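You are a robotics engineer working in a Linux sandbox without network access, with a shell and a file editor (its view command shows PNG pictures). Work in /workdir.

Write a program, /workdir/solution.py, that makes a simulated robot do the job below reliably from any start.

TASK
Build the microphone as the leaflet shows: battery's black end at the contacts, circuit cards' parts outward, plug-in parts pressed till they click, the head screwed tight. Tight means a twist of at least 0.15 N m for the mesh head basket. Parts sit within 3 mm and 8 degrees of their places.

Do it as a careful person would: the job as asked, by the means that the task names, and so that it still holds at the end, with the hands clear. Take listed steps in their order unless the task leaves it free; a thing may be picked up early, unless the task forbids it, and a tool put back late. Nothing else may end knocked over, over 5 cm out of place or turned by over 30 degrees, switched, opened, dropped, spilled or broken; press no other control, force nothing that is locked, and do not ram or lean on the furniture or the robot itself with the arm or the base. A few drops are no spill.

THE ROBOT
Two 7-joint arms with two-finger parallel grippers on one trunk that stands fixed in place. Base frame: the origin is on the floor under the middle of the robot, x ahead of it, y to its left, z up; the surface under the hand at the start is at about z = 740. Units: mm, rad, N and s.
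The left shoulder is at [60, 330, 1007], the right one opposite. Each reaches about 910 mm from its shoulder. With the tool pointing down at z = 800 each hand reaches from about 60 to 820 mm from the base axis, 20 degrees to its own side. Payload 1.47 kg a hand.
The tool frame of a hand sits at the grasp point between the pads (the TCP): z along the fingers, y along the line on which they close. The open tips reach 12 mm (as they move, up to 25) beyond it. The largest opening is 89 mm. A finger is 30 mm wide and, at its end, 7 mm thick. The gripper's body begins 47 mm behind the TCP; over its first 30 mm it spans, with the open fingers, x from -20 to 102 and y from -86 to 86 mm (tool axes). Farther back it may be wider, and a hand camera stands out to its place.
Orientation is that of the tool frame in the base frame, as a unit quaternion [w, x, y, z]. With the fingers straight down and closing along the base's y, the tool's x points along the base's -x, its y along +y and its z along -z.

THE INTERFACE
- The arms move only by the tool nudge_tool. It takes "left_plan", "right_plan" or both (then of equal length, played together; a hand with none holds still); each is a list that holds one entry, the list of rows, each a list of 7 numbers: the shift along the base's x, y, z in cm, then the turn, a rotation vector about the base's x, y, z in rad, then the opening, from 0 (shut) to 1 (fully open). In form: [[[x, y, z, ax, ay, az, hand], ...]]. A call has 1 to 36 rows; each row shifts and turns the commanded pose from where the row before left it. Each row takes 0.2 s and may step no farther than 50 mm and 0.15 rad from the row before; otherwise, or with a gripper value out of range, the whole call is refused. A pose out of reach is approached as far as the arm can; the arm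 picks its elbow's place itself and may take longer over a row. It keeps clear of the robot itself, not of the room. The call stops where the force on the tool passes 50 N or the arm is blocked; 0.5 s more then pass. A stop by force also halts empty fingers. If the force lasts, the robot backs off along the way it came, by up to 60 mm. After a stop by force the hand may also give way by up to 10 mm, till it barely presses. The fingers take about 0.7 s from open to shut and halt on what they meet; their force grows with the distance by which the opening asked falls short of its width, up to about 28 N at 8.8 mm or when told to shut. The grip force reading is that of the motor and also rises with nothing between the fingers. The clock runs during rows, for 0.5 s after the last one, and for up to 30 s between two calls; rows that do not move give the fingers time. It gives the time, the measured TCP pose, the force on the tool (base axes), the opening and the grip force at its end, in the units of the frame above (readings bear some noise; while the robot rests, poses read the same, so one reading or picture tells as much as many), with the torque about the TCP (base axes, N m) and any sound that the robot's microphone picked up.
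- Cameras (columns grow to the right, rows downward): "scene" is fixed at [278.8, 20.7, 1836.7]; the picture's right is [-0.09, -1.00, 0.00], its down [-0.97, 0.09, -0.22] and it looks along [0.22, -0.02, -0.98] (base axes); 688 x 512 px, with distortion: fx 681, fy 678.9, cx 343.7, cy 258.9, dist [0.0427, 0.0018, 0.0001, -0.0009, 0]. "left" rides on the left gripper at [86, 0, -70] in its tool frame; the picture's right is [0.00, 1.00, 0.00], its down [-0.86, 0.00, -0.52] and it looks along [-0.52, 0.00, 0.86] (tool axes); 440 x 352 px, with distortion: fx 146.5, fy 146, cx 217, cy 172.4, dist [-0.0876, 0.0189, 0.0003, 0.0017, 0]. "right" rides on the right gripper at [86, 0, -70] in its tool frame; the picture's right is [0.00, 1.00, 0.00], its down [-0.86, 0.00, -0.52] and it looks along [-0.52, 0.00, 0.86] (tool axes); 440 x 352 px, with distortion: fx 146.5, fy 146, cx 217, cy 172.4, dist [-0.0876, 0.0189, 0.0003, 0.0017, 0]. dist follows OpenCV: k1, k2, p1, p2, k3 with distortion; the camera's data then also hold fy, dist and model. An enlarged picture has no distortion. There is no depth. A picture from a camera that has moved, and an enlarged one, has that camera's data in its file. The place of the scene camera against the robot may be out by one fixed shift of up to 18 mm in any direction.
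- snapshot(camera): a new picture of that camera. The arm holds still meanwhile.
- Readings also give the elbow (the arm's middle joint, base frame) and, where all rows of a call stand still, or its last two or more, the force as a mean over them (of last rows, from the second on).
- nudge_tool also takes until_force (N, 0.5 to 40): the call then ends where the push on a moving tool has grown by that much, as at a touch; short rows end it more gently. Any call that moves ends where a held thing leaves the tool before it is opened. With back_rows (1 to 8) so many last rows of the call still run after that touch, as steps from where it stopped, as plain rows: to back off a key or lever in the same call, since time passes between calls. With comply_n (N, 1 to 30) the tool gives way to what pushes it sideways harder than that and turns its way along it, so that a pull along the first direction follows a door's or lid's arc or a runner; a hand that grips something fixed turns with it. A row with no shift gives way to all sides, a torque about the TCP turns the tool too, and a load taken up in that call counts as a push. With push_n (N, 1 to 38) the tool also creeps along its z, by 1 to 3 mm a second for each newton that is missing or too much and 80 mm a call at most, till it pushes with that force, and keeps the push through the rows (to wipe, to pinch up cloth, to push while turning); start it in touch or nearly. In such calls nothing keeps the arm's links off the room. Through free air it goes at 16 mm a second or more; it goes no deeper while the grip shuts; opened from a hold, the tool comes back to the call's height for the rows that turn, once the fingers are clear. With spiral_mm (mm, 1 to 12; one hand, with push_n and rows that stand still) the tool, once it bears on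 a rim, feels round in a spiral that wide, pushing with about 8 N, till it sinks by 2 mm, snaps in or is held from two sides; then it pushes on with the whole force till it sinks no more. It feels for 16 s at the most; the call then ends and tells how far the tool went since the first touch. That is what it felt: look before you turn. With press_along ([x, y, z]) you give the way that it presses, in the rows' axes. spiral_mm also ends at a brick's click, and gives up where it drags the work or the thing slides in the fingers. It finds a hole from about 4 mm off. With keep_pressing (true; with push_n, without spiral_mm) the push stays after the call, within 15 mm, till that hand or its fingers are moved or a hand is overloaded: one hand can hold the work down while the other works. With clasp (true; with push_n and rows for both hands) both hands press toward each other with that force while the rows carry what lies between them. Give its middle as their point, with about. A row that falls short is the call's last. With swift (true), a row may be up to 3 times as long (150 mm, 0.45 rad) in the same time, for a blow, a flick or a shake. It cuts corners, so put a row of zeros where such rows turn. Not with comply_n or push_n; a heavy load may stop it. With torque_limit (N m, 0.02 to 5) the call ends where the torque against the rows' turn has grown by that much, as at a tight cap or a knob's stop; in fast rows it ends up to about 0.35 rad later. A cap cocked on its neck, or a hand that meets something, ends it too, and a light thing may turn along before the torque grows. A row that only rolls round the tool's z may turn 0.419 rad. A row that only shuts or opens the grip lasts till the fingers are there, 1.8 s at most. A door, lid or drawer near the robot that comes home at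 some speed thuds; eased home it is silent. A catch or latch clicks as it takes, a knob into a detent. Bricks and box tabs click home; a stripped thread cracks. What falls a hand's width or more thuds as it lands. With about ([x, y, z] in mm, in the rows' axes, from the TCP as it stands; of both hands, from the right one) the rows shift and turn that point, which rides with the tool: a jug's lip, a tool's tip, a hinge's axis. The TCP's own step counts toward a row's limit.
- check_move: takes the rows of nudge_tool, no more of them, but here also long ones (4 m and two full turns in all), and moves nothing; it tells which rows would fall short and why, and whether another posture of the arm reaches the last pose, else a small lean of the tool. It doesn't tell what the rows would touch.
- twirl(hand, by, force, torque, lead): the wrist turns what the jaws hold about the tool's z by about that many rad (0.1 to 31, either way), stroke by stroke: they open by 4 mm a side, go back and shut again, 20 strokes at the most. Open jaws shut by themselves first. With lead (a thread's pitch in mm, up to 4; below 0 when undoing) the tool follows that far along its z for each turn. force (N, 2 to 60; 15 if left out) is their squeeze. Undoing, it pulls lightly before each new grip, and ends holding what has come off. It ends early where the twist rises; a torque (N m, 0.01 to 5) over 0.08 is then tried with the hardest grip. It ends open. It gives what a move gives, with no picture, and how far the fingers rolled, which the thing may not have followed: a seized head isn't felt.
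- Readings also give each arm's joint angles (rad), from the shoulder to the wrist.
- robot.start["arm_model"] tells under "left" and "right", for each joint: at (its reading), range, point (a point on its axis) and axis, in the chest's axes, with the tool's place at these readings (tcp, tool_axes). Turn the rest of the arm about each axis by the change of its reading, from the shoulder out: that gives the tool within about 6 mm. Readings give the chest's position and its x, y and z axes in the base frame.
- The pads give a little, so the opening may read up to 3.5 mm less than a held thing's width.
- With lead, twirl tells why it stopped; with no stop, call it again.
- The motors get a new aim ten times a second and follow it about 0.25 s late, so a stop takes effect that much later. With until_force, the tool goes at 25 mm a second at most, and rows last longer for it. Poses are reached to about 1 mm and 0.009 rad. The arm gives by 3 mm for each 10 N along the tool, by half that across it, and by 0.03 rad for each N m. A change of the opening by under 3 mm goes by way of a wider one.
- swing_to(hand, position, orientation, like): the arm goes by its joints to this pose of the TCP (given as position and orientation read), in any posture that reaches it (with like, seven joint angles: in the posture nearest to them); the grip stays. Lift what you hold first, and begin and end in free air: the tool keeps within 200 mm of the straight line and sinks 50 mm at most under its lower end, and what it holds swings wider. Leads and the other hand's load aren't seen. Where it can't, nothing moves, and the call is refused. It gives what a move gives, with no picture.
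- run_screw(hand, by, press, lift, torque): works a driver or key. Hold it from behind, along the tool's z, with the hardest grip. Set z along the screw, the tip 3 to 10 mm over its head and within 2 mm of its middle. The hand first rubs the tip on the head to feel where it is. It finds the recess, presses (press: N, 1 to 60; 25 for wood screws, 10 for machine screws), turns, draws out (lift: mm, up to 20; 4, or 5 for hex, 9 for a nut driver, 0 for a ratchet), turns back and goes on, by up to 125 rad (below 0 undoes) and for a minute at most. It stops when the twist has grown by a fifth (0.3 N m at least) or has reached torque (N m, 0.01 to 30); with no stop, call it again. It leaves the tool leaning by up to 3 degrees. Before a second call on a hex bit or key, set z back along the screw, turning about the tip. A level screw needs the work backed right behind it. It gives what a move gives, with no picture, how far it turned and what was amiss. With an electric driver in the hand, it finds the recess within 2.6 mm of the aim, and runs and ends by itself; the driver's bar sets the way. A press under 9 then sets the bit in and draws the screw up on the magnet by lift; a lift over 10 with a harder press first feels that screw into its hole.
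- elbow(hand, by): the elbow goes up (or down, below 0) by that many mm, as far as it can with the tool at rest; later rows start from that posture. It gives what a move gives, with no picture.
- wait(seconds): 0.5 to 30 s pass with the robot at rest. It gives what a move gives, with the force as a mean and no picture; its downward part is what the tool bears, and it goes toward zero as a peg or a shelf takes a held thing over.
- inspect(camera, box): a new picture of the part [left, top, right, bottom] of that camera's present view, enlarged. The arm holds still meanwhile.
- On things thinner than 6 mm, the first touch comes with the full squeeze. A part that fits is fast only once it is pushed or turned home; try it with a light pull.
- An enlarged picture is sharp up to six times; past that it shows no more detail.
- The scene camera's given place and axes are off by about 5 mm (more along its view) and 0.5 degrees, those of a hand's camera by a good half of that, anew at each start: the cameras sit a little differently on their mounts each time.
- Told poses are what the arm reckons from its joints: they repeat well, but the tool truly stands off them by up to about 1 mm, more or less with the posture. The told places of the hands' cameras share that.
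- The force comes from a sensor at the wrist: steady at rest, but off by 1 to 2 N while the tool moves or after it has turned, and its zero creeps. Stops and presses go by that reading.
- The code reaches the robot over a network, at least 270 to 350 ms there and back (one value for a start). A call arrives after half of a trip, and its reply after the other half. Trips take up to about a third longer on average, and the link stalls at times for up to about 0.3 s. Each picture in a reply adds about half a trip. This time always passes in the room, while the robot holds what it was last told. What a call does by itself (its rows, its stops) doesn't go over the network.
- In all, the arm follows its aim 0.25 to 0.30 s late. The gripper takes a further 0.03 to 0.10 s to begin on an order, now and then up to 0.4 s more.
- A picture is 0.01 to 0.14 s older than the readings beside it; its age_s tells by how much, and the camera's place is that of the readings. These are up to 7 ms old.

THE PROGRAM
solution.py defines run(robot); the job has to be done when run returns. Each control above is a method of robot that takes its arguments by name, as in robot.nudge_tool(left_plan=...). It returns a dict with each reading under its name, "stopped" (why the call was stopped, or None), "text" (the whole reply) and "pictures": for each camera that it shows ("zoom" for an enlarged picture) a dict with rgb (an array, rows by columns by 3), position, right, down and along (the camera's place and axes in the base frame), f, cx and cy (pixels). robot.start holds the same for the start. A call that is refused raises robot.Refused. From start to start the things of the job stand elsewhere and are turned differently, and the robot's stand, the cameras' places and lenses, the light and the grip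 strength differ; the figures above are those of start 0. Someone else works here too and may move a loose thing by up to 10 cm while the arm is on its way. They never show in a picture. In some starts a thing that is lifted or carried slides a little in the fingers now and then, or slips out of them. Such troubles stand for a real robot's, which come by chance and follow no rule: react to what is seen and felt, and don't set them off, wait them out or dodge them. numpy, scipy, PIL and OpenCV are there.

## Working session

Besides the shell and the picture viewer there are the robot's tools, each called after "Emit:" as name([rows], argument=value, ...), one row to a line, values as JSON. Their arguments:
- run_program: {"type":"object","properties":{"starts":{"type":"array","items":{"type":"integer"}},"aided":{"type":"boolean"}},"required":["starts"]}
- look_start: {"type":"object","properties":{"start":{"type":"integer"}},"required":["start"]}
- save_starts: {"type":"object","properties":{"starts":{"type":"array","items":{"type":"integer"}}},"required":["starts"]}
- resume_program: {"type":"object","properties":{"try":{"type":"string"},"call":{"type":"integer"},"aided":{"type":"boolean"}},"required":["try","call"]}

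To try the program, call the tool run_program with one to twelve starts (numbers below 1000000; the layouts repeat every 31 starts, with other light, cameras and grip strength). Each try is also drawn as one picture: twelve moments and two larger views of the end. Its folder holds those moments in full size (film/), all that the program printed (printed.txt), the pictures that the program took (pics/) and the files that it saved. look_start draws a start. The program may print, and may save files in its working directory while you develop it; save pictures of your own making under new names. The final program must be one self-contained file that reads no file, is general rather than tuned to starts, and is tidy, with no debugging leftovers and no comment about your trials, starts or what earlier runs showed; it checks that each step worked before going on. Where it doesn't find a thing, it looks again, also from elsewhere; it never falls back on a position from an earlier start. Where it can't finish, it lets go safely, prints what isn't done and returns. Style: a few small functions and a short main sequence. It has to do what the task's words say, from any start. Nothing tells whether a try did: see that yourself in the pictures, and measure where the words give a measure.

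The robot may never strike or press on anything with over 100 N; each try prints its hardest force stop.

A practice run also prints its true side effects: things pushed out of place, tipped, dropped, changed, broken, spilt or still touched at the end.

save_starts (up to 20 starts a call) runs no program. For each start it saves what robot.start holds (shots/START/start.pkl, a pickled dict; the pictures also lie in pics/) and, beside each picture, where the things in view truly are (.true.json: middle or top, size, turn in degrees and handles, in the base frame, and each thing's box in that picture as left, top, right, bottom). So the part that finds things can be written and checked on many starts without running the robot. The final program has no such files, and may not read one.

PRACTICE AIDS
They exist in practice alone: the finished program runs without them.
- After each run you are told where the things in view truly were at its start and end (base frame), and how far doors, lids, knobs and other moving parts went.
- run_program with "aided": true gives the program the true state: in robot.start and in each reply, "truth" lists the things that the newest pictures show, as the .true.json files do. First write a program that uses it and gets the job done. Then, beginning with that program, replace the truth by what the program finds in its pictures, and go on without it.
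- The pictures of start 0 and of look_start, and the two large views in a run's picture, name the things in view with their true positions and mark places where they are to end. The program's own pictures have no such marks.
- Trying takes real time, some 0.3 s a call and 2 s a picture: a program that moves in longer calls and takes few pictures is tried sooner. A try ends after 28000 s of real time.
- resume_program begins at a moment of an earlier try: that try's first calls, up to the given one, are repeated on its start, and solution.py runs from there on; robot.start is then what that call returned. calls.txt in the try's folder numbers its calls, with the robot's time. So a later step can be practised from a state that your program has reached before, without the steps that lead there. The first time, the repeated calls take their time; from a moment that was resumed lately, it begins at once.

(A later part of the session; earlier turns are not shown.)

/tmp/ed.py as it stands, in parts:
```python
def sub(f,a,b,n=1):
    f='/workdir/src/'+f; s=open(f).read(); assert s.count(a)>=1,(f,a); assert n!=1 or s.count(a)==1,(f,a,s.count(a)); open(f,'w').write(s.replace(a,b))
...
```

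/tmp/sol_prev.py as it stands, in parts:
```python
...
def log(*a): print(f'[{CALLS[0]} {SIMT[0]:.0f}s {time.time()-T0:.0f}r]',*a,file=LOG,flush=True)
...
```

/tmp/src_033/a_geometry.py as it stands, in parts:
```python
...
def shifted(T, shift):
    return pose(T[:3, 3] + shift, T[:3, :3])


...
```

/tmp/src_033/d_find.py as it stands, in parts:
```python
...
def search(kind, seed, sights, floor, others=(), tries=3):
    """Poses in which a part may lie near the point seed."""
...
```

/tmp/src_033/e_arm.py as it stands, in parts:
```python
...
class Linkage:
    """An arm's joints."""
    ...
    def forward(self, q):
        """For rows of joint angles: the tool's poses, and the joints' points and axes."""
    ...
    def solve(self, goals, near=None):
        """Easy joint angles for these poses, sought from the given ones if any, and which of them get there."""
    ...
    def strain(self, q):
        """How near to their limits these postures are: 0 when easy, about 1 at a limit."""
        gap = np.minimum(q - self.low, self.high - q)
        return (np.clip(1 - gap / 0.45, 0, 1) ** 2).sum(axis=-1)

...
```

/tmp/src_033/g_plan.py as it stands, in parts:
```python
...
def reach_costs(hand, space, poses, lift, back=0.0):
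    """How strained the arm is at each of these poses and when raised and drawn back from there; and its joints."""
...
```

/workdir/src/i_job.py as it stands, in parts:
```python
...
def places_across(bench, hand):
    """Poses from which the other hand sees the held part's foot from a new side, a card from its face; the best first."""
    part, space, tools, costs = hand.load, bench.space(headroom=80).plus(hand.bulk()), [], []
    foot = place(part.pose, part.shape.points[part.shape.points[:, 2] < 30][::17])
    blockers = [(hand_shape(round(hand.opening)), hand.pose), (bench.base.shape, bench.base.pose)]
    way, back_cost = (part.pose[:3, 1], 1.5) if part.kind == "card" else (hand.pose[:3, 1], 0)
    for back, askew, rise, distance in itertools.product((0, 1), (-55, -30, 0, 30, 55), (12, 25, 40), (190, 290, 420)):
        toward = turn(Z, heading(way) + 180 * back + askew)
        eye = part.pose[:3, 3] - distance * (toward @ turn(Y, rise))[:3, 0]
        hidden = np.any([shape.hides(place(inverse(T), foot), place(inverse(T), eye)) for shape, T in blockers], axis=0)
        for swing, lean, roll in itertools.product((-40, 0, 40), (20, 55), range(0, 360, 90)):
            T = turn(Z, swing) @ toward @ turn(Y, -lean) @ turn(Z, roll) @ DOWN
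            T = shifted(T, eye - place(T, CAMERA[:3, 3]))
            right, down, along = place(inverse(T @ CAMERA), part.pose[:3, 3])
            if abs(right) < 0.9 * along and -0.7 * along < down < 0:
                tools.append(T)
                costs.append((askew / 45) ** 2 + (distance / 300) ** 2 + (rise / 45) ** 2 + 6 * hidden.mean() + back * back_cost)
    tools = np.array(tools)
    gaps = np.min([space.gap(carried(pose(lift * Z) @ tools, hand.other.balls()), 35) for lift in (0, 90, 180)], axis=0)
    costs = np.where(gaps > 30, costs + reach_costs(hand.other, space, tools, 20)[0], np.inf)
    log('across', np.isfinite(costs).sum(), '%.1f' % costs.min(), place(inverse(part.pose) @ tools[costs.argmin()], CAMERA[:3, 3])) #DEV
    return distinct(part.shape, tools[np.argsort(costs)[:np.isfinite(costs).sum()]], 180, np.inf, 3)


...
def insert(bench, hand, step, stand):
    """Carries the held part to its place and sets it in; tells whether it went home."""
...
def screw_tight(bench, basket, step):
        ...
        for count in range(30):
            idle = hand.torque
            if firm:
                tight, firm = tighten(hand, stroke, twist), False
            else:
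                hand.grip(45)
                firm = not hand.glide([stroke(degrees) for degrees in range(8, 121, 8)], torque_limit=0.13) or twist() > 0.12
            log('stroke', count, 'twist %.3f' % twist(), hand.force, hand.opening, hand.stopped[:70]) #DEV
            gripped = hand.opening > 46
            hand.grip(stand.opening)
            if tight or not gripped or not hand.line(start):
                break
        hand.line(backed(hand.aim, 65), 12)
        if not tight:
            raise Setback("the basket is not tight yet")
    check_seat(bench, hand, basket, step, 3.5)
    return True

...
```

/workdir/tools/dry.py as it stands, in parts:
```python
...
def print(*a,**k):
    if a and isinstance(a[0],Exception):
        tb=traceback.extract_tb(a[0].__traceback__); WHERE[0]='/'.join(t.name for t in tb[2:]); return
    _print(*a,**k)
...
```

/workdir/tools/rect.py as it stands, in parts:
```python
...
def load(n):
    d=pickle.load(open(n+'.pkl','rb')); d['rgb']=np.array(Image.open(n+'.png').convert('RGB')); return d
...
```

```bash
cd /workdir; cat src/h_bench.py; sed -n 268,372p src/i_job.py
```

```text
# ---------------------------------------------------------------- keeping track of the bench

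STATIONS = [(460, 240), (540, 420), (380, 170), (580, 220)]  # where the hands look from, each on its side


def station_pose(hand, number):
    x, y = STATIONS[number % len(STATIONS)]
    return pose((x, y * hand.side, 1200)) @ turn(Y, -15) @ turn(Z, 180) @ DOWN


def overview(hand):
    ys = sorted([-140 * hand.side, 690 * hand.side])
    view = hand.overview(np.array([225, ys[0]]), np.array([970, ys[1]]))
    dumpview(view, 'over_%s_%d' % (hand.name, CALLS[0])) #DEV
    return view


class Bench:
    """The hands, and what is known of the things on the table."""

    def __init__(self, robot):
        self.sounds = []
        self.hands = [Hand(robot, name, self.sounds) for name in ("left", "right")]
        self.hands[1].other, self.hands[0].other = self.hands
        self.base, self.holders, self.leaflet = Thing("base"), Thing("holders"), Thing("leaflet")
        self.loose = [Thing(step.kind) for step in STEPS]
        self.in_holders = {}
        for kind, T in HELD:
            self.in_holders[next(part for part in self.loose if part.kind == kind and part not in self.in_holders)] = T
        self.parked, self.uncalibrated, self.surveys, self.stale = set(), [], 0, True
        self.setbacks = (Setback, robot.Refused)

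    @property
    def mat(self):
        return self.holders.pose

    @property
    def floor(self):
        return Floor(self.mat, self.base.pose)

    @property
    def clicked(self):
        """Whether the part at hand was heard to snap in, and not to pop out since."""
        return self.sounds[-1:] == ["snap"]

    def things(self, *without):
        """All that stands on the table in a known place."""
        without = [*without, *[hand.load for hand in self.hands]]
        return [thing for thing in (self.base, self.holders, self.leaflet, *self.loose)
                if thing.pose is not None and thing not in without]

    def space(self, *without, headroom=0.0):
        """The room that all other things leave free; headroom keeps the arms over things that are not known yet."""
        points = np.vstack([place(thing.pose, thing.shape.points) for thing in self.things(*without)])
        return Space(points, Floor(shifted(self.mat, headroom * Z)))

    def others(self, *without):
        return [(thing.shape, thing.pose) for thing in self.things(*without)]

    def park(self, hand, space=None):
        if hand not in self.parked:
            hand.travel(space or self.space(), pose((190, 620 * hand.side, 1130)) @ turn(Z, 180 + 65 * hand.side) @ DOWN)
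            self.parked.add(hand)

    def use(self, hand, space=None):
        """Takes the other hand out of this one's way."""
        self.park(hand.other, space)
        self.parked.discard(hand)
        return hand

    def sights(self, hand_views, point, *without):
        """Sights in which all things but these are struck out."""
        sights = [Sight(view, hand.white, point, self.base.pose) for hand, view in hand_views]
        for sight, thing in itertools.product(sights, self.things(*without)):
            sight.cover(thing.shape.pieces[thing is self.base:], thing.pose)
        return sights

    def find_base(self, hand_views):
        """Finds the desk base anew in overviews."""
        plain = Thing("base")
        sights = [Sight(view, hand.white, self.mat[:3, 3]) for hand, view in hand_views]
        for sight in sights:
            sight.keep_to_table()
            sight.cover(self.leaflet.shape.pieces, self.leaflet.pose)
        find_parts([plain], sights, Floor(self.mat))
        log('base found', plain.quality, shortpose(plain.pose)) #DEV
        if plain.quality < 0.4:
            raise Setback("the desk base is not to be seen")
        self.base.pose = shifted(plain.pose, (self.mat[2, 3] - FOOT - plain.pose[2, 3]) * Z)

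    def first_look(self):
        """Finds the mat, the leaflet and the desk base from high above."""
        for number in range(len(STATIONS)):
            try:
                for hand in self.hands:
                    hand.swing(station_pose(hand, number))
                hand_views = [(hand, overview(hand)) for hand in self.hands]
                for hand, view in hand_views:
                    hand.white = mat_tint(view)
                sights = [Sight(view, hand.white, view.eye * [1, 1, 0] + TABLE * Z) for hand, view in hand_views]
                self.set_mat(find_mat(sights))
                self.leaflet.pose = find_leaflet(sights, self.mat)
                self.find_base(hand_views)
                return hand_views
            except self.setbacks as setback:
                print(setback)
        raise Setback("the kit is not to be seen")

    def set_mat(self, T):
        self.holders.pose = T
        for part, place_on_mat in self.in_holders.items():
            part.pose = T @ place_on_mat

    def calibrate(self, hand, first_view):
        """Finds how the hand's camera sits, from the fingers and from views of the desk base or the holders."""
        space = self.space(headroom=112)
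        self.use(hand, space)
        target, middle = self.base, place(self.base.pose, TOP * Z)
        if norm((middle - hand.arm.shoulder)[:2]) > 700:
            target, middle = self.holders, place(self.mat, (-290 * hand.side * np.sign(-self.mat[1, 0]), 50, 10))
        out, views = heading(middle - hand.arm.shoulder), [first_view]
        for yaw, rise in ((90, 58), (180, 75), (270, 58)):
            level = turn(Z, out + yaw * hand.side) @ DOWN
            eye = middle + (np.cos(np.radians(rise)) * level[:3, 0] / np.sin(np.radians(rise)) + Z) * (980 - middle[2])
            tools = [turn(turn(Z, out)[:3, 1], -lean) @ level for lean in (rise // 5, 25, 40)]
            tools = np.array([shifted(T, eye - place(T, CAMERA[:3, 3])) for T in tools])
            postures, ok = hand.arm.solve(tools)
            for k in np.flatnonzero(ok & (space.gap(carried(tools, hand.balls())) > 10))[:1]:
                hand.travel(space, tools[k], postures[k])
                views.append(hand.view(middle[None], 125))
                dumpview(views[-1], 'calib_%d' % CALLS[0]) #DEV
        T, correction = fit_mount(target.shape, target.pose, views, finger_shape(hand.opening))
        hand.mount = nudged(hand.mount, correction)
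        log('calib', hand.name, target.kind, len(views), shortpose(T), correction * [1, 1, 1, 57, 57, 57]) #DEV
        if target is self.base:
            self.base.pose = T
        self.park(hand, space)

    def survey(self):
        """Looks the whole bench over, each time from other places, and finds the loose parts."""
        self.surveys += 1
        for hand in sorted(self.hands, key=lambda hand: hand in self.parked):
            self.parked.discard(hand)
            hand.travel(self.space(headroom=112), station_pose(hand, self.surveys - 1))
            if not hand.load and hand.asked != WIDE:
                hand.grip(WIDE)
        self.read_overviews([(hand, overview(hand)) for hand in self.hands])
        self.stale = False

    def read_overviews(self, hand_views):
        views, level = [view for _, view in hand_views], trust((5, 5, 0.01), (0.002, 0.002, 1))
        self.set_mat(fit(MAT_WITH_HOLDERS, self.mat, views, level, self.others(self.holders), 4.0))
        self.leaflet.pose = fit_leaflet(self.leaflet.pose, self.sights(hand_views, self.mat[:3, 3], self.leaflet, *self.loose))
        fits = [(fit(self.base.shape, self.base.pose, [view], level, reach=4.0), view) for view in views]
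        share = max(support(self.base.shape, T, [view])[0] for T, view in fits)
        log('survey base %.2f' % share, 'mat', shortpose(self.mat)) #DEV
        if share < 0.45:
            self.find_base(hand_views)
        parts = [part for part in self.loose if part not in (*self.in_holders, *[hand.load for hand in self.hands])]
        sights = self.sights(hand_views, self.mat[:3, 3], *parts)
        for sight in sights:
            sight.keep_to_table()
        find_parts(parts, sights, self.floor)
        log('survey', ' '.join('%s %.2f%s' % (p.kind, p.quality, offtruth(p)) for p in parts)) #DEV

    def examine(self, hand, part, views):
        """Finds a part exactly in close views."""
        level, before = trust((3, 3, 0.01), 0.002), part.pose
        self.holders.pose = fit(MAT_WITH_HOLDERS, self.mat, views, level, self.others(self.holders), 4.0)
        for thing in self.things(part):
            if thing in self.loose and norm(thing.centre - part.centre) < thing.shape.radius + part.shape.radius + 25:
                thing.pose = fit(thing.shape, thing.pose, views, trust(1.5, 2), self.others(thing), 2.0)
        sights, others = self.sights([(hand, view) for view in views], part.centre, part), self.others(part)
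        if part in self.in_holders:
            poses = [fit(part.shape, before, views, trust((3, 3, 0.7), (2, 2, 1)), others, 4.0)]
        else:
            poses = [rest_fit(part.kind, before, views, self.floor, others)]
            poses += search(part.kind, place(before, part.shape.bulk), sights, self.floor, others, 5 if part.shape.radius > 20 else 8)
        guesses = [judge(part.shape, T, sights, others) for T in poses]
        if part not in self.in_holders and support(part.shape, max(guesses, key=merit).pose, views, others)[0] < 0.55:
            guesses += [judge(part.shape, T, sights, others) for T in search_propped(part.shape, before, sights, self.floor, others)]
        best = max(guesses, key=lambda guess: merit(guess) * (1.04 if guess is guesses[0] else 1))
        log('examine', part.kind, ['%.0f/%.2f' % (g.score, g.quality) for g in (guesses[0], best)], len(guesses), 'sup %.2f' % support(part.shape, best.pose, views, others)[0], shortpose(best.pose), difference(part.pose, nearest_likeness(part.kind, best.pose, part.pose), part.shape.centre) * [1, 1, 1, 57, 57, 57]) #DEV
        for v in views: dumpview(v, 'exam_%d_%d' % (CALLS[0], views.index(v)), kind=part.kind, T=best.pose, T0=part.pose, white=hand.white, mat=self.mat, base=self.base.pose, things=[(t.kind, t.pose) for t in self.things(part)]) #DEV
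        if best.quality < 0.2 and support(part.shape, best.pose, views, others)[0] < 0.45:
            self.lose(part)
            raise Setback("the %s is not where it was seen" % part.kind)
        part.pose, part.examined = nearest_likeness(part.kind, best.pose, part.pose), True

    def refit_base(self, wide_views, close_views):
        """Finds the desk base exactly, most of all where the close views show it."""
        shape, others = self.base.shape, self.others(self.base)
        T = fit(shape, self.base.pose, wide_views, trust((4, 4, 0.7), (0.15, 0.15, 2)), others, 4.0)
        exact = fit(shape, T, close_views, trust((0.6, 0.6, 0.4), (0.03, 0.03, 0.1)), others, 1.0)
        shares = [support(shape, T, wide_views, others)[0], support(shape, exact, close_views, others)[0]]
        log('refit base', np.round(shares, 2), difference(self.base.pose, T) * [1, 1, 1, 57, 57, 57], difference(T, exact)[:3], shortpose(exact)) #DEV
        for v in close_views: dumpview(v, 'site_%d_%d' % (CALLS[0], close_views.index(v)), T=exact, blockers=[b[1] for b in v.blockers], built=BUILT[:]) #DEV
        if min(shares) < 0.33:
            self.stale = True
            raise Setback("the desk base is not where it was seen")
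        self.base.pose = exact

    def lose(self, part):
        part.not_at.append(part.centre)
        part.pose = None
        self.in_holders.pop(part, None)

    def free_spots(self, part):
        """Places on the mat with room for a part, the handiest first."""
        points = np.array([(x, y, 0) for x, y in grid(MAT[0] / 2, 15)])
        points = place(self.mat, points[np.all(np.abs(points[:, :2]) < MAT[:2] / 2 - part.shape.radius - 5, axis=1)])
        room = self.space(part).tree.query(points + 10 * Z)[0] - part.shape.radius
        far = np.max([norm(points - hand.arm.shoulder * [1, 1, 0] - points * Z) for hand in self.hands], axis=0)
        costs = 4 * np.clip(1 - room / 70, 0, None) ** 2 + ((far - 560) / 130) ** 2
        return distinct(part.shape, [pose(points[k]) for k in np.argsort(costs) if room[k] > -part.shape.radius / 2], 90, 1, 4)

    def build_in(self, part, seat):
        BUILT.append((part.kind, seat)) #DEV
        self.loose.remove(part)
        self.sounds.clear()
        self.base.shape = Shape(*self.base.shape.pieces, *[piece.moved(seat) for piece in part.shape.pieces])
        for hand in self.hands:
            hand.failed_at.clear()
    change, goal = difference(seen, part.pose, part.shape.centre), part.pose @ grip
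    room = room_costs(bench.space(part), goal[None], plan.width, opening, 0.7)[0]
    if norm(change[:3]) > 8 or norm(change[3:]) > 0.2 or not np.isfinite(room):
        return
    stand = stand_off(bench.space(), goal, opening)
    seize(hand, part, plan, stand, goal)
    bench.in_holders.pop(part, None)
    with backing_out(hand, opening, stand):
        lift_out(bench, hand)
    check_hold(hand)


def hand_over(bench, giving, taking):
    """Passes the held part to the other hand."""
    giver, taker, part = giving.hand, taking.hand, giving.hand.load
    giver.travel(bench.space(), giving.stand.pose, giving.stand.joints)
    bench.parked.discard(taker)
    taker.grip(taking.stand.opening)
    taker.travel(bench.space(), backed(taking.stand.pose, 45), taking.stand.joints)
    views, others = [taker.view(part.corners)], [(hand_shape(round(giver.opening)), giver.pose)]
    part.pose = fit(part.shape, part.pose, views, trust(1.0, 0.7), others, 2.0)
    log('hand over', difference(giver.pose @ giver.grasp, part.pose, part.shape.centre), support(part.shape, part.pose, views, others)); dumpview(views[0], 'over_%d' % CALLS[0], kind=part.kind, T=part.pose) #DEV
    seize(taker, part, taking, backed(part.pose @ taking.grip, 35), part.pose @ taking.grip)
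    let_go(giver, giving.stand.opening)
    bench.use(taker)
    check_hold(taker)


def seek(bench, part, step):
    """Looks for a lost part, by turns where a survey would miss it and all over the bench; gives it if it is in place."""
    seat, known = bench.base.pose @ step.seat, [thing.pose[:3, 3] for thing in bench.things()]
    holders = [bench.mat @ T for kind, T in HELD if kind == part.kind]
    hideouts = [T for T in holders if norm(known - T[:3, 3]).min() > 10] + [seat]
    if part.lost_at is not None:
        part.leads, part.lost_at = [T for T in hideouts if norm((T[:3, 3] - part.lost_at)[:2]) < 45], None
    if not part.leads:
        part.leads = hideouts
        return bench.survey()
    part.pose, part.examined = part.leads.pop(), False
    log('lead', part.kind, shortpose(part.pose)) #DEV
    if norm(part.pose[:3, 3] - seat[:3, 3]) < 20:
        check_seat(bench, look_at(bench, part)[0], part, step, 9 if step.kind == "basket" else 3)
        return part if part.fast or not step.clicks else None


def fetch(bench, step):
    """Picks up the step's part, or looks for it."""
    for part in bench.loose:
        if part.kind == step.kind and part.pose is None:
            return seek(bench, part, step)
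    part, plan = choose(bench, step)
    if plan:
        log('=====', part.kind, plan.hand.name, '%.1f' % plan.cost, plan.width, place(plan.grip, [0, 0, tip(plan.width)]), 'lean %.0f' % angle(plan.grip[:3, 2], -Z), 'slope %.0f' % angle(plan.stand.pose[:3, 2], -Z), plan.stand.opening) #DEV
        with remembering(plan.hand, plan.stand):
            take(bench, part, plan)
    elif not part.examined:
        part.examined = True
        hand, views = look_at(bench, part)
        bench.examine(hand, part, views)
    else:
        bench.lose(part)
        raise Setback("there is no room to take the %s" % part.kind)


# ---------------------------------------------------------------- putting

def let_go(hand, opening):
    """Opens the fingers and draws them back."""
    part, hand.load = hand.load, None
    hand.grip(opening)
    depth = tip(opening) - place(inverse(hand.pose), part.corners)[:, 2].min()
    hand.line(backed(hand.aim, np.clip(depth, 0, 50) + 20), 12)


def set_down(bench, hand, stand):
    """Lays the held part on the mat."""
    part = hand.load
    hand.travel(bench.space(), shifted(stand.pose, 25 * Z), stand.joints)
    planned = part.pose
    check_hold(hand)
    if norm(difference(planned, part.pose)[3:]) > 0.2:
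        raise Setback("the %s has shifted in the fingers" % part.kind)
    way = part.corners[:, 2].min() - bench.mat[2, 3]
    hand.line(shifted(hand.aim, -(way + 1.5) * Z), 4, until_force=4)
    log('set down', part.kind, part.corners[:, 2].min() - bench.mat[2, 3], shortpose(part.pose)) #DEV
    if part.corners[:, 2].min() > bench.mat[2, 3] + 6:
        bench.stale = True
        raise Setback("something is in the way of the %s" % part.kind)
    let_go(hand, stand.opening)
    part.pose, part.examined = settle(part.kind, part.pose, bench.floor), False


def put_away(bench, hand):
    """Lowers the held part to the mat by feel, however it sits in the fingers."""
    part, space, spot = hand.load, bench.space(), bench.free_spots(hand.load)[0]
    height = 2 * part.shape.radius + 30
    tools = np.array([spot @ pose(height * Z) @ turn(Z, yaw) @ turn(Y, lean) @ DOWN
                      for yaw in range(0, 360, 30) for lean in (0, 30)])
    costs, joints = reach_costs(hand, space, tools, -height + 25)
    k = np.argmin(costs + room_costs(space, pose((30 - height) * Z) @ tools, hand.width, hand.width + 10))
    hand.travel(space, tools[k], joints[k])
    hand.line(shifted(hand.aim, (2 - space.above(carried([hand.aim], hand_balls(hand.width)))[0]) * Z), 6, until_force=4)
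    let_go(hand, hand.width + 10)
    part.pose = None
```

```bash
cd /workdir; grep -n "^22[0-4]\b\|^21[89]\b" runs/034_start48/calls.txt | cut -c1-260; grep -c . runs/034_start48/trace.txt; grep -n "^\[\?22[0-4]\b" runs/034_start48/trace.txt | cut -c1-330 | head; sed -n 128,140p runs/034_start48/log.txt | cut -c1-200; grep -h "short \|out of reach" runs/03[34]*/log.txt | cut -c1-210
```

```text
218:218 505.0 s inspect
219:219 505.5 s inspect
220:220 514.9 s nudge_tool
221:221 516.7 s nudge_tool
222:222 519.3 s inspect
223:223 522.7 s nudge_tool
224:224 531.0 s nudge_tool
495
102:220 l 36 [ 155.86 -471.14 -131.91] {} -> [346.1 148.8 998.2] F [ 0.5 -0.3  0.5] T [0.02 0.12 0.05] 51.6  
103:221 l 5 [-22.49 -34.4  -85.12] {} -> [328.4 111.6 948.7] F [ 0.9 -0.9  0.9] T [0.07 0.22 0.12] 51.6  
104:223 l 36 [-70.71 491.97  97.16] {} -> [ 367.7  155.9 1085.2] F [ 0.9 -0.3  1. ] T [-0.02  0.21  0.08] 51.6  
105:224 l 35 [-177.7  464.1   44.8] {} -> [ 190.2  620.4 1129.7] F [ 0.   0.2 -0.4] T [-0.06  0.01  0.04] 51.6  
[221 517s 924r]     nudge_tool {} {'left hand out of reach, approached as far as the arm can': 'row 5 (row 5: joint 1, 2 at its end (1 is at the shoulder); short by 36.0 mm and 0.017 rad)'}
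[221 517s 924r]    short [ -5.03   2.86 -35.73  -0.01   0.01  -0.01] [ 3.06  2.05 -1.65  2.86  1.33  1.13 -2.82]
[221 517s 924r]    went False [ 3.06  2.05 -1.65  2.86  1.33  1.13 -2.82] wrist off
[222 517s 929r] hold [0.94 0.94 0.95] 1.0 18.0 [ 0.31  0.03  0.23 -0.09  0.3   0.04]
[223 523s 934r]     nudge_tool {} {'left hand out of reach, approached as far as the arm can': "row 7 (row 7: the arm would meet the robot's body; short by 12.0 mm and 0.035 rad)"}
[223 523s 934r]    short [-110.01  447.67  -39.34    0.96    0.34   -2.58] [ 2.64  1.55 -2.21  2.57  0.69  1.06 -2.79]
[223 523s 934r]    went False [ 2.64  1.55 -2.21  2.57  0.69  1.06 -2.79] wrist off
[224 531s 945r]    went True [ 0.46  1.04 -2.4   1.98  0.67  1.96 -0.82] wrist off
[226 534s 949r]    arrive miss [-0.16 -0.66 -0.  ]
[227 535s 951r]    arrive miss [-0.56  0.74  0.01]
[228 536s 953r]    arrive miss [ 0.24 -0.76 -0.  ]
[229 538s 955r]    arrive miss [-0.26  0.34  0.  ]
[231 542s 963r] tap 1 height -5.9 [ 0.34 -0.66] [-0.1  0.3 -0.2]
[740 1310s 1786r]    short [-0.7  -1.2   9.5  -0.01  0.    0.  ] [-0.36  0.87  0.36  1.24  0.84  1.27 -1.99]
[748 1428s 2041r]    short [-8.5  -6.41  0.34 -0.    0.   -0.01] [-0.27  1.1   1.12  1.14 -0.35  1.   -1.09]
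[750 1435s 2050r]    short [7.9  8.88 0.34 0.   0.01 0.01] [ 0.8   0.72 -0.21  1.28 -0.64  0.95  1.5 ]
[554 1100s 1667r]    short [ 0.07  0.39  8.69 -0.   -0.01 -0.  ] [ 0.85  0.89 -0.31  1.19  0.75  0.39 -0.6 ]
[221 517s 924r]     nudge_tool {} {'left hand out of reach, approached as far as the arm can': 'row 5 (row 5: joint 1, 2 at its end (1 is at the shoulder); short by 36.0 mm and 0.017 rad)'}
[221 517s 924r]    short [ -5.03   2.86 -35.73  -0.01   0.01  -0.01] [ 3.06  2.05 -1.65  2.86  1.33  1.13 -2.82]
[223 523s 934r]     nudge_tool {} {'left hand out of reach, approached as far as the arm can': "row 7 (row 7: the arm would meet the robot's body; short by 12.0 mm and 0.035 rad)"}
[223 523s 934r]    short [-110.01  447.67  -39.34    0.96    0.34   -2.58] [ 2.64  1.55 -2.21  2.57  0.69  1.06 -2.79]
```

```bash
cd /workdir; cat dev/rec.py dev/exp2.py dev/drop.py | cut -c1-220
```

```text
# ---- development only
import pickle, time, os, traceback
from PIL import Image
np.set_printoptions(precision=2,suppress=True,linewidth=200)
np.set_printoptions(legacy='1.25')
import resource; TRACE=open('trace.txt','w'); TILES=[]; LOG=open('log.txt','w'); T0=time.time(); CALLS=[0]; TRUTH={}; SIMT=[0]
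def log(*a): print(f'[{CALLS[0]} {SIMT[0]:.0f}s {time.time()-T0:.0f}r]',*a,file=LOG,flush=True)
def shortpose(T):
    z=T[:3,2]; return f"({T[0,3]:.1f},{T[1,3]:.1f},{T[2,3]:.1f}) yaw {heading(T[:3,0]):.1f} z({z[0]:.3f},{z[1]:.3f},{z[2]:.2f})"
class Rec:
    def __init__(s,r): s.r=r; s.start=r.start; s.Refused=r.Refused; s.take(r.start)
    def take(s,r):
        SIMT[0]=r.get('t',SIMT[0])
        seen={}
        for t in r.get('truth') or []: seen.setdefault(t['name'],[]).append(t)
        TRUTH.update(seen)
    def __getattr__(s,n):
        f=getattr(s.r,n)
        def g(**k):
            r=f(**k); CALLS[0]+=1; s.take(r)
            if n in('nudge_tool',):
                h='left' if 'left_plan' in k else 'right'; rows=np.array(k[h+'_plan'][0])
                print(CALLS[0],h[0],len(rows),rows[:,:3].sum(0)*10,{a:b for a,b in k.items() if 'plan' not in a and a!='press_along'},'->',np.array(r[h+'_position']),'F',np.array(r[h+'_wrist_force']),'T',np.array(r[h+'_w
            extra={a:b for a,b in r.items() if not a.startswith(('left_','right_','chest','left j','right j')) and a not in('text','t','pictures','truth','taken') and b and n not in('inspect',) and not a.startswith('stop
            if extra: log('   ',n,{a:b for a,b in k.items() if 'plan' not in a and a not in('like','position','orientation')},extra)
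            return r
        return g
def dumpview(v,name,**more):
    cv2.imwrite(name+'.jpg',v.rgb[...,::-1],[1,96,cv2.IMWRITE_JPEG_SAMPLING_FACTOR,cv2.IMWRITE_JPEG_SAMPLING_FACTOR_444])
    pickle.dump(dict(camera=v.camera,f=v.f,centre=v.centre,tool=v.tool,opening=v.opening,truth=dict(TRUTH),**more),open(name+'.pkl','wb'))
KINDS={'microphone desk base':'base','rubber damping ring':'rubber ring','preamp circuit card':'card','microphone body tube':'tube','brass trim ring':'brass ring','nine volt battery':'battery','microphone frame':'frame',
def truepose(t):
    s=SHAPES[KINDS[t['name']]]; c=s.centre.copy()
    T=pose(t['centre'])@turn(Z,t['yaw'])
    if t['tilt']>45: T=T@turn(X,90)
    return T@pose(-c)
def trueworld(truth):
    th=[Thing(KINDS[t['name']],truepose(t)) for t in truth if t['name'] in KINDS]
    p=[t for t in th if t.kind=='pop filter'][0]; b=[t for t in th if t.kind=='brass ring'][0]; c=[t for t in th if t.kind=='card']
    far=max(c,key=lambda t:t.pose[1,3]); yaw=heading(p.pose[:3,3]-far.pose[:3,3])-heading(np.array([655,-35,0]))
    M=turn(Z,yaw); M[:3,3]=b.pose[:3,3]-place(M,[185,5,0]); M[2,3]=749
    th+=[Thing('holders',M),Thing('leaflet',M@pose((50,200,-9)))]
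    return th,M
BUILT=[]
def truthof(kind): return [t for n,l in TRUTH.items() for t in l if KINDS.get(n)==kind]
def offtruth(p):
    ts=truthof(p.kind)
    if p.pose is None: return ' NONE'
    if not ts: return ''
    t=min(ts,key=lambda t:norm(p.centre-t['centre'])); e=norm(p.centre-t['centre']); dt=angle(p.pose[:3,2],Z)
    if p.kind in REVERSIBLE: dt=min(dt,180-dt)
    return f" (BAD e{e:.0f} t{dt-t['tilt']:.0f})" if e>4 or abs(dt-t['tilt'])>7 else ''
def truthrel(kind,seat):
    b=truthof('base')
    if not b or not truthof(kind): return ''
    B=truepose(b[0]); S=B@seat; c=place(S,SHAPES[kind].centre); t=min(truthof(kind),key=lambda t:norm(c-t['centre']))
    return f"TRUE off {t['centre']-c} yaw {(t['yaw']-heading(S[:3,0])+45)%90-45:.0f} tilt {t['tilt']} foot {t['foot_top_z'][0]-B[2,3]:.0f}"
def save_state(bench,k):
    """all of the bench as plain data"""
    th=lambda t:(t.kind,t.pose,t.quality)
    d=dict(step=k,base=bench.base.pose,holders=bench.holders.pose,leaflet=bench.leaflet.pose,loose=[th(t) for t in bench.loose],built=BUILT,surveys=bench.surveys,
           parked=[h.name for h in bench.parked],hands=[dict(mount=h.mount,white=h.white,aim=h.aim,asked=h.asked) for h in bench.hands],start=START[0],calls=CALLS[0],held={bench.loose.index(p):T for p,T in bench.in_holde
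    pickle.dump(d,open(f'state_{k}.pkl','wb')); log('STATE',k,'at call',CALLS[0])
START=[None]
def load_state(robot,path):
    d=pickle.load(open(path,'rb')); now=robot.start; START[0]=robot.start=d['start']; CALLS[0]=d['calls']
    b=Bench(robot); b.base.pose,b.holders.pose,b.leaflet.pose,b.surveys=d['base'],d['holders'],d['leaflet'],d['surveys']
    b.loose=[Thing(k,T) for k,T,q in d['loose']]; b.parked=set()
    b.in_holders={b.loose[k]:T for k,T in d['held'].items()}
    for kind,seat in d['built']: t=Thing(kind); b.loose.append(t); b.build_in(t,seat)
    now=robot.wait(seconds=0.5)
    for h,e in zip(b.hands,d['hands']): h.__dict__.update(e); h.note(now)
    b.stale=False
    return b,d['step']
def run(robot):
    robot=Rec(robot); done=0; bench=None
    try:
        if RESUME: bench,first=load_state(robot,RESUME)
        else:
            START[0]={k:v for k,v in robot.start.items() if k!='truth'}; bench,first=Bench(robot),0
            persist(bench,prepare)
        for k,step in list(enumerate(STEPS))[first:UPTO]:
            save_state(bench,k); build(bench,step); done=k+1
    except Exception as e: log(traceback.format_exc()[-1500:]); print('FAILED',repr(e)[:200])
    try: persist(bench,withdraw)
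    except Exception as e: log(traceback.format_exc()[-1500:]); print('WITHDRAW FAILED',repr(e)[:200])
    print('done',done,'calls',CALLS[0],'sim',SIMT[0],'real',round(time.time()-T0),'cpu',round(time.process_time()))
RESUME=None; UPTO=15; TRIES=18
# development only: let parts fall on purpose, to try the recoveries
DROPS={}; RNG=[None]; _glide=Hand.glide; _init=Bench.__init__
def init(s,robot):
    _init(s,robot); RNG[0]=np.random.default_rng(int(abs(robot.start['left_position'][0]*100+robot.start['right_position'][1]*1000))+SEED)
    DROPS.update({k:int(RNG[0].integers(0,7)) for k in PARTS if RNG[0].random()<CHANCE.get(k,CHANCE[0]) and k!='base'}); log('DROPS',DROPS)
Bench.__init__=init
def glide(s,poses,**o):
    if s.load and s.load.kind in DROPS and not o.get('push_n') and s.asked==0:
        DROPS[s.load.kind]-=1
        if DROPS[s.load.kind]<0:
            del DROPS[s.load.kind]; _glide(s,poses[:RNG[0].integers(len(poses))+1],**o)
            load,s.load=s.load,None; log('DROP',load.kind,load.centre); s.grip(s.width+7); s.grip(0); s.load=load
            _glide(s,[s.aim]); log('   caught again')
    return _glide(s,poses,**o)
Hand.glide=glide
SEED=0; CHANCE={0:.45,'card':1,'pop filter':1,'brass ring':.8,'basket':.8}
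```

```bash
cd /workdir; export OMP_NUM_THREADS=1 OPENBLAS_NUM_THREADS=1; cat src/*.py | grep -v '#DEV' > /tmp/fin.py; python3 - <<'E'
import sys,pickle,glob,re,types
sys.path.insert(0,'/tmp')
from fin import *
np.set_printoptions(precision=2,suppress=True,linewidth=200)
d=pickle.load(open('runs/034_start48/state_2.pkl','rb')); st=d['start']
arms={n:Linkage(st['arm_model'][n],np.array(st['chest position'])) for n in('left','right')}
a=arms['left']; q=np.array([[3.06,2.05,-1.65,2.86,1.33,1.13,-2.82]])
T,p,_=a.forward(q); print(T[0],p[0])
G=shifted(T[0],np.array([-5,3,-36])); qq,ok=a.solve([G]); print(qq,ok,a.forward(qq)[1][0],a.strain(qq),a.low,a.high)
# wrist distance from shoulder in all travels
rows=[]
for f in sorted(glob.glob('runs/03[034]*/log.txt')):
    for l in open(f):
        if ' went ' in l:
            v=np.array([float(x) for x in re.findall(r'\[([^\]]*)\]',l)[1].split()])
            rows.append((f[5:-8],l.split()[0],'True' in l,'off' in l,v))
Q=np.array([r[4] for r in rows]); print(len(Q),np.percentile(Q[:,3],[50,90,97,99,99.7,100]))
for r in rows:
    if r[4][3]>2.45 or r[3] or not r[2]: print(r)
E
```

```text
[[ -0.56  -0.1    0.82 328.33]
 [ -0.05   1.     0.09 110.5 ]
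 [ -0.82   0.01  -0.57 948.44]
 [  0.     0.     0.     1.  ]] [[  60.2   330.   1006.9 ]
 [  60.2   330.   1006.9 ]
 [-198.91  308.8   871.81]
 [-196.58  256.53  875.46]
 [  83.02  109.75 1029.1 ]
 [  83.02  109.75 1029.1 ]
 [ 205.61   97.6  1033.37]]
[[ 0.99 -0.52  0.14  2.91 -1.29  0.86 -0.96]] [ True] [[  60.2   330.   1006.9 ]
 [  60.2   330.   1006.9 ]
 [ -19.75  451.64 1261.16]
 [  -1.19  409.94 1286.98]
 [ 139.48  156.45 1088.8 ]
 [ 139.48  156.45 1088.8 ]
 [ 200.56  100.57  997.47]] [0.57] [-2.91 -1.88 -2.91  0.68 -2.91 -1.52 -2.69] [2.91 1.92 2.91 3.02 2.91 2.97 2.69]Traceback (most recent call last):
  File "<stdin>", line 15, in <module>
ValueError: could not convert string to float: '0,'
```

```bash
cd /workdir; python3 - <<'E'
import glob,re,numpy as np
np.set_printoptions(precision=2,suppress=True,linewidth=200)
rows=[]
for f in sorted(glob.glob('runs/03[034]*/log.txt')):
    for l in open(f):
        if ' went ' in l:
            m=re.search(r'went \w+ \[([^\]]*)\]',l)
            v=np.array([float(x) for x in m.group(1).replace(',',' ').split()])
            rows.append((f[5:-8],l.split()[0],'True' in l,'off' in l,v))
Q=np.array([r[4] for r in rows]); print(len(Q),np.percentile(Q[:,3],[50,90,97,99,99.7,100]))
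for r in rows:
    if r[4][3]>2.55 or r[3] or not r[2]: print(*r)
E
```

```text
Traceback (most recent call last):
  File "<stdin>", line 8, in <module>
AttributeError: 'NoneType' object has no attribute 'group'
```

```bash
cd /workdir; python3 - <<'E'
import glob,re,numpy as np
np.set_printoptions(precision=2,suppress=True,linewidth=200)
rows=[]
for f in sorted(glob.glob('runs/03[034]*/log.txt')):
    for l in open(f):
        m=re.search(r'went (True|False) \[([^\]]*)\]',l)
        if m:
            v=np.array([float(x) for x in m.group(2).replace(',',' ').split()])
            rows.append((f[5:-8],l.split()[0],'True' in l,'off' in l,v))
Q=np.array([r[4] for r in rows]); print(len(Q),np.percentile(Q[:,3],[50,90,97,99,99.7,100]))
for r in rows:
    if r[4][3]>2.55 or r[3] or not r[2]: print(*r)
E
```

```text
1798 [1.81 2.36 2.59 2.7  2.84 2.93]
030_start19 [0 True False [ 0.48  0.04 -0.56  2.64 -0.49  0.4   1.08]
030_start19 [0 True False [-0.04 -0.01 -0.16  2.58  1.16  0.19 -1.47]
030_start19 [0 True True [ 1.37  0.77 -1.05  2.02  0.28  0.65  1.29]
030_start19 [0 True True [ 1.21  0.73 -1.05  1.97  0.26  0.64  1.15]
030_start20 [0 True False [ 0.82 -0.31 -0.08  2.85 -0.1   0.67  0.51]
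030_start20 [0 True False [ 0.78 -0.02 -0.13  2.61 -0.08  0.61  0.4 ]
030_start20 [0 True False [ 0.37 -0.11 -0.27  2.67 -0.01  0.57  0.36]
030_start20 [0 True False [ 0.46 -0.17 -0.13  2.56 -0.04  0.48  0.02]
030_start20 [0 True False [-0.35 -0.02  0.66  2.6   0.04  0.56 -0.16]
030_start21 [0 True True [ 2.15 -1.12 -1.44  2.1  -0.34  0.6  -0.92]
030_start21 [0 True True [ 2.71 -1.42 -1.8   1.33 -0.36  0.75 -1.26]
030_start22 [0 True False [ 1.03 -0.24 -0.79  2.67 -0.56  0.84 -0.75]
030_start22 [0 True False [ 1.16  0.03 -0.71  2.57 -0.29  0.71 -0.75]
030_start22 [0 True False [ 1.4  -0.06 -0.63  2.66 -0.06  0.53  0.59]
030_start22 [0 True False [ 1.44 -0.01 -0.62  2.62 -0.02  0.52  0.86]
030_start22 [0 True True [ 1.63 -0.56 -1.83  2.42 -0.78  0.45 -0.57]
030_start22 [0 True True [ 2.28 -0.46 -2.3   2.28 -0.5   0.31 -0.61]
030_start22 [0 True True [ 0.13  0.54 -0.2   1.97  2.36  0.21 -2.48]
030_start22 [0 True True [-0.07  0.7   0.11  1.65  1.91 -0.02 -2.1 ]
030_start22 [0 True True [ 0.86  0.89 -0.89  1.69  0.28  0.72  0.57]
030_start23 [0 True True [ 1.88 -0.95 -1.62  2.39 -1.4   0.98 -1.5 ]
030_start23 [0 True True [ 1.94 -0.63 -1.68  2.57 -1.35  0.68 -1.31]
030_start23 [0 True True [ 2.77 -1.11 -2.09  1.13 -0.93  1.37 -1.32]
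030_start23 [0 True True [ 0.07  0.57  0.14  1.79  2.02  0.02 -2.13]
030_start23 [0 True True [ 0.15  0.73  0.07  1.62  1.12  0.02 -1.2 ]
030_start23 [0 True True [ 1.67  1.05 -1.1   1.61  0.41  0.46  0.79]
030_start23 [0 True True [ 1.32  1.18 -0.98  1.23  0.41  0.53  0.75]
030_start23 [0 True True [ 0.49 -1.11 -0.73  1.96 -0.72  2.03  0.86]
030_start23 [0 True True [ 1.06 -1.51 -1.66  2.69 -1.55  0.96 -0.12]
030_start23 [0 True True [ 1.45 -1.4  -1.69  2.51 -1.62  0.85  0.13]
030_start23 [0 True True [ 2.88 -1.06 -1.93  1.49 -1.04  0.81  0.06]
030_start24 [0 True False [ 1.35  0.09 -0.5   2.61 -0.22  0.31  0.83]
030_start24 [0 True False [ 0.43 -0.33 -0.72  2.8  -0.36  0.62  0.29]
030_start24 [0 True False [ 0.47 -0.29 -0.8   2.82 -0.39  0.54  0.29]
030_start24 [0 True False [ 0.65  0.09 -0.89  2.56  0.16  0.51 -0.11]
030_start24 [0 True False [ 0.6  -0.04 -0.46  2.57 -0.01  0.7  -0.79]
030_start24 [0 True True [ 2.22 -1.23 -1.89  1.56 -0.69  1.03 -1.27]
030_start24 [0 True True [ 0.36  0.22  0.23  2.43 -1.57  0.12  1.69]
030_start24 [0 True True [ 0.33  0.42  0.25  2.18 -1.28  0.16  1.34]
033_start31 [89 True False [ 0.65 -0.42 -0.32  2.83 -0.01  0.95  0.54]
033_start31 [92 True False [ 0.65 -0.08 -0.41  2.63  0.09  0.83  0.34]
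033_start31 [188 True False [ 1.16 -0.22 -0.91  2.69 -0.31  0.61 -1.06]
033_start31 [191 True False [ 1.3  -0.03 -0.81  2.61 -0.04  0.56 -1.05]
033_start31 [221 True False [ 0.45 -0.84 -0.88  2.93 -0.35  1.13  0.69]
033_start31 [224 True False [ 0.78 -0.47 -1.24  2.75 -0.26  0.9   0.5 ]
033_start31 [312 True True [-0.38 -0.67  1.23  2.86 -0.15  0.01 -0.46]
033_start31 [348 True True [-0.44 -0.62  1.18  2.84 -0.48 -0.03 -0.25]
033_start31 [429 True True [ 1.18  0.84 -1.2   1.92  0.92  1.06  0.36]
033_start31 [432 True True [ 0.89  0.93 -1.1   1.7   0.92  1.11  0.29]
033_start31 [622 True False [-1.18 -0.49  0.93  2.78 -1.04 -0.29 -1.82]
033_start31 [625 True False [-1.42 -0.77  1.34  2.72 -1.1  -0.45 -1.41]
033_start35 [308 True False [ 0.56 -0.04 -0.17  2.62 -0.04  0.56 -2.21]
033_start35 [311 True False [ 0.65 -0.13 -0.06  2.77 -0.05  0.5  -2.  ]
033_start35 [343 True False [ 0.58 -0.04  0.03  2.59 -0.    0.6   1.3 ]
033_start35 [379 True False [ 0.47 -0.48 -0.05  2.6   0.11  1.24  0.52]
033_start35 [474 True False [ 0.39 -0.19  0.06  2.64 -1.72  0.3   0.48]
033_start35 [505 True False [ 0.32 -0.38 -0.24  2.64  0.14  1.03  0.83]
033_start35 [543 True False [ 0.38  0.05 -0.02  2.57  0.51  0.55 -1.91]
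033_start35 [974 True True [-1.58 -0.31  1.25  2.63 -0.83 -0.29 -2.12]
033_start35 [977 True True [-1.74 -0.55  1.58  2.65 -0.71 -0.39 -1.95]
033_start36 [89 True False [ 0.64 -0.02 -0.35  2.59  0.01  0.57 -0.07]
033_start36 [144 True False [ 1.03 -0.04 -0.3   2.66 -0.62  0.36  1.28]
033_start36 [827 True True [ 1.26  0.6  -1.13  2.32  1.1   0.52 -0.69]
033_start36 [830 True True [ 1.04  0.76 -1.04  2.02  1.05  0.68 -0.63]
033_start36 [861 True True [ 1.95  0.39 -1.61  2.52  0.8   0.51 -0.56]
033_start36 [864 True True [ 1.47  0.49 -1.22  2.22  0.8   0.62 -0.54]
033_start42 [136 True True [ 1.44 -0.8  -1.51  2.69 -1.42  0.76 -0.48]
033_start42 [139 True True [ 1.8  -0.74 -1.61  2.62 -1.42  0.77 -0.23]
033_start42 [231 True True [ 1.79 -0.54 -1.97  2.44 -0.61  0.47 -0.75]
033_start42 [312 True True [ 2.38 -1.56 -1.72  1.13 -0.72  1.2  -1.48]
033_start42 [334 True True [ 0.24 -0.06 -0.21  2.41 -1.65  0.04  0.09]
033_start42 [566 True True [-1.17  0.78  1.31  1.9  -0.83  1.15 -1.68]
033_start42 [569 True True [-1.21  0.72  1.4   2.09 -0.83  1.07 -1.52]
033_start42 [597 True True [-0.64  0.87  1.22  1.22 -0.61  1.46 -1.14]
033_start52 [608 True False [-0.29 -0.16  0.31  2.67 -0.13  0.45  0.61]
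033_start55 [208 True False [ 0.63 -0.05 -0.68  2.58 -0.06  0.61  1.57]
033_start55 [236 True False [ 0.51 -0.14 -0.38  2.67 -0.1   0.6  -0.71]
033_start55 [351 True True [ 2.24 -1.2  -1.9   1.58 -0.69  1.01 -1.25]
033_start55 [372 True False [ 1.38 -0.8  -1.18  2.57 -1.74  0.87 -1.61]
033_start55 [389 True True [ 1.31  1.14 -1.4   1.75  0.9   1.32  1.55]
033_start55 [392 True True [ 1.31  1.1  -1.46  1.92  0.89  1.26  1.38]
033_start55 [443 True True [ 1.09  0.99 -0.89  1.04  1.24  1.28  1.75]
034_start34 [125 True False [ 0.6  -0.01  0.02  2.61 -0.18  0.54  0.51]
034_start35 [163 True False [ 0.84 -0.46 -0.28  2.74  1.58  0.37  1.12]
034_start35 [300 True False [ 0.04 -0.5   0.33  2.59  0.29  1.28  0.33]
034_start35 [414 True False [-0.12 -0.36  0.18  2.62  0.31  1.06  0.71]
034_start35 [435 True False [ 0.04 -0.23  0.46  2.65 -2.03  0.37  0.86]
034_start35 [453 True False [-0.18  0.05  0.53  2.57  0.47  0.54 -1.88]
034_start35 [507 True False [ 0.02 -0.24  0.47  2.65 -2.02  0.35  0.84]
034_start35 [583 True True [ 0.04 -0.1   0.44  2.35 -2.29  0.1   0.82]
034_start35 [620 True False [ 1.29 -0.02 -0.55  2.67 -0.04 -0.46  1.57]
034_start35 [690 True True [-1.48 -0.27  1.22  2.68 -0.48 -0.27 -2.43]
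034_start35 [693 True True [-1.72 -0.46  1.65  2.69 -0.36 -0.35 -2.29]
034_start35 [705 True True [-0.91 -0.56  1.5   2.27 -0.22  0.49 -1.93]
034_start35 [708 True True [-1.04 -0.65  1.72  2.37 -0.21  0.32 -1.78]
034_start36 [89 True False [ 0.63 -0.02 -0.34  2.59  0.01  0.58 -0.07]
034_start36 [167 True False [ 1.44 -0.1  -0.76  2.69 -0.72  0.38  1.04]
034_start36 [226 True False [ 0.98 -0.17 -0.14  2.59  2.04  0.4   0.78]
034_start36 [352 True True [ 2.61 -1.28 -2.02  1.85  0.02  0.13 -1.09]
034_start36 [356 True True [ 2.69 -1.23 -2.    1.96  0.19 -0.03 -1.16]
034_start36 [465 True True [ 1.49  1.16 -0.93  1.52  0.26  0.3   0.96]
034_start36 [468 True True [ 1.21  1.24 -0.86  1.13  0.24  0.44  0.89]
034_start36 [554 True True [ 0.1   0.96  0.68  1.41 -0.84  0.24  0.25]
034_start36 [557 True True [ 0.28  1.13  0.74  0.93 -0.72  0.52  0.06]
034_start36 [638 True True [ 0.16  0.64  0.35  1.59 -2.02  0.    0.19]
034_start43 [89 True False [ 0.75 -0.5  -0.71  2.92 -0.52  0.67 -0.99]
034_start43 [92 True False [ 1.02 -0.14 -0.82  2.74 -0.21  0.5  -1.12]
034_start43 [200 True False [ 0.52 -0.46  0.82  2.7  -0.97  0.74  0.49]
034_start43 [288 True False [ 0.15 -0.41 -0.01  2.64  0.    0.91  0.46]
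034_start43 [593 True False [-0.67  0.08  1.24  2.59  0.5  -0.49 -1.96]
034_start44 [308 True True [ 0.98  0.72 -0.7   1.8   0.67  0.38 -0.11]
034_start44 [311 True True [ 0.77  0.97 -0.67  1.35  0.67  0.56 -0.07]
034_start44 [410 True True [ 1.01  0.38 -0.7   2.16  0.56 -0.04 -0.17]
034_start44 [413 True True [ 0.95  0.5  -0.76  1.86  0.57  0.2  -0.17]
034_start44 [466 True True [ 2.38 -0.98 -2.11  1.38  0.08  0.59  1.94]
034_start44 [483 True True [ 0.91  0.87 -0.79  1.75  0.79  0.34  0.08]
034_start44 [486 True True [ 0.66  1.07 -0.75  1.34  0.74  0.5   0.14]
034_start44 [591 True True [ 2.83 -0.92 -2.11  1.92 -0.55  0.48 -1.61]
034_start44 [606 True True [ 1.13  1.   -0.85  1.07  1.56  0.65  1.2 ]
034_start44 [609 True True [ 1.03  1.04 -0.82  1.1   1.69  0.68  1.02]
034_start44 [649 True True [ 2.72 -0.97 -1.94  1.7  -1.92  0.47 -0.4 ]
034_start48 [109 True False [ 1.25 -0.25  0.07  2.57 -1.17  1.06 -0.98]
034_start48 [127 True False [ 1.63 -0.34 -1.55  2.57 -0.55  0.67 -1.05]
034_start48 [140 True True [ 3.07 -0.93 -2.11  1.5  -0.83  1.2  -1.34]
034_start48 [221 False True [ 3.06  2.05 -1.65  2.86  1.33  1.13 -2.82]
034_start48 [223 False True [ 2.64  1.55 -2.21  2.57  0.69  1.06 -2.79]
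034_start48 [224 True True [ 0.46  1.04 -2.4   1.98  0.67  1.96 -0.82]
034_start48 [241 True True [ 1.2   0.83 -0.96  1.69  0.62  0.82 -2.56]
034_start48 [244 True True [ 1.21  0.95 -0.91  1.54  0.64  0.86 -2.44]
034_start48 [299 True True [ 0.66 -1.25 -0.69  1.95 -0.82  2.17  1.  ]
034_start48 [313 True True [ 2.52 -1.21 -1.72  1.35 -1.02  1.3  -0.71]
034_start48 [374 True False [ 1.1  -0.66 -1.25  2.72  0.53  0.72 -0.41]
034_start48 [400 True True [ 0.96  1.1  -1.05  1.21  0.66  1.27  1.61]
034_start48 [403 True True [ 0.95  1.04 -1.09  1.38  0.67  1.2   1.46]
034_start48 [418 True False [ 1.07 -0.56 -1.19  2.71  0.68  0.76 -0.51]
034_start48 [458 True False [ 1.78 -0.33 -0.36  2.71 -1.34  1.09  0.7 ]
034_start48 [463 True True [ 0.48 -1.1  -0.73  1.97 -0.72  2.02  0.86]
034_start48 [581 True False [ 1.61  0.68 -1.91  2.62  1.4   1.75 -0.97]
034_start48 [690 True False [ 0.25 -0.4   0.74  2.62 -1.24  0.5   0.42]
034_start48 [789 True False [ 0.23 -0.18  0.99  2.6  -1.54  0.61  0.76]
```

```bash
cd /workdir; cp -r src /tmp/src_034; python3 - <<'E'
exec(open('/tmp/ed.py').read())
sub('i_job.py',"""    costs = np.where(gaps > 30, costs + reach_costs(hand.other, space, tools, 20)[0], np.inf)
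""","""    reach, joints = reach_costs(hand.other, space, tools, 20)
    costs = np.where((gaps > 30) & (joints[:, 3] < 2.65), costs + reach, np.inf)
""")
sub('i_job.py',"""            gripped = hand.opening > 46
""","""            gripped, start = hand.opening > 46, shifted(start, np.clip(0.08 * hand.force, -0.6, 0.6) * [1, 1, 0])
""")
E
sed -i 's/^SEED=0; CHANCE=.*/SEED=5; CHANCE={0:.4,"card":.7,"pop filter":.8,"brass ring":.4,"basket":.7,"deck":.6,"frame":.6}/' dev/drop.py; ./build.sh dev/exp2.py dev/drop.py; grep -n "def stroke" -B3 -A22 src/i_job.py | grep -v DEV
```

```text
593-        hand.arrive(start, np.zeros(3), start[:3, 2])
594-        start, axis, idle = hand.aim, basket.pose[:3, 2], hand.torque
595-
596:        def stroke(degrees):
597-            return nudged(start, np.r_[-degrees / 120 * axis, -np.radians(degrees) * axis])
598-
599-        def twist():
600-            return (hand.torque - idle) @ axis
601-
602-        tight = firm = False
603-        for count in range(30):
604-            idle = hand.torque
605-            if firm:
606-                tight, firm = tighten(hand, stroke, twist), False
607-            else:
608-                hand.grip(45)
609-                firm = not hand.glide([stroke(degrees) for degrees in range(8, 121, 8)], torque_limit=0.13) or twist() > 0.12
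611-            gripped, start = hand.opening > 46, shifted(start, np.clip(0.08 * hand.force, -0.6, 0.6) * [1, 1, 0])
612-            hand.grip(stand.opening)
613-            if tight or not gripped or not hand.line(start):
614-                break
615-        hand.line(backed(hand.aim, 65), 12)
616-        if not tight:
617-            raise Setback("the basket is not tight yet")
618-    check_seat(bench, hand, basket, step, 3.5)
```

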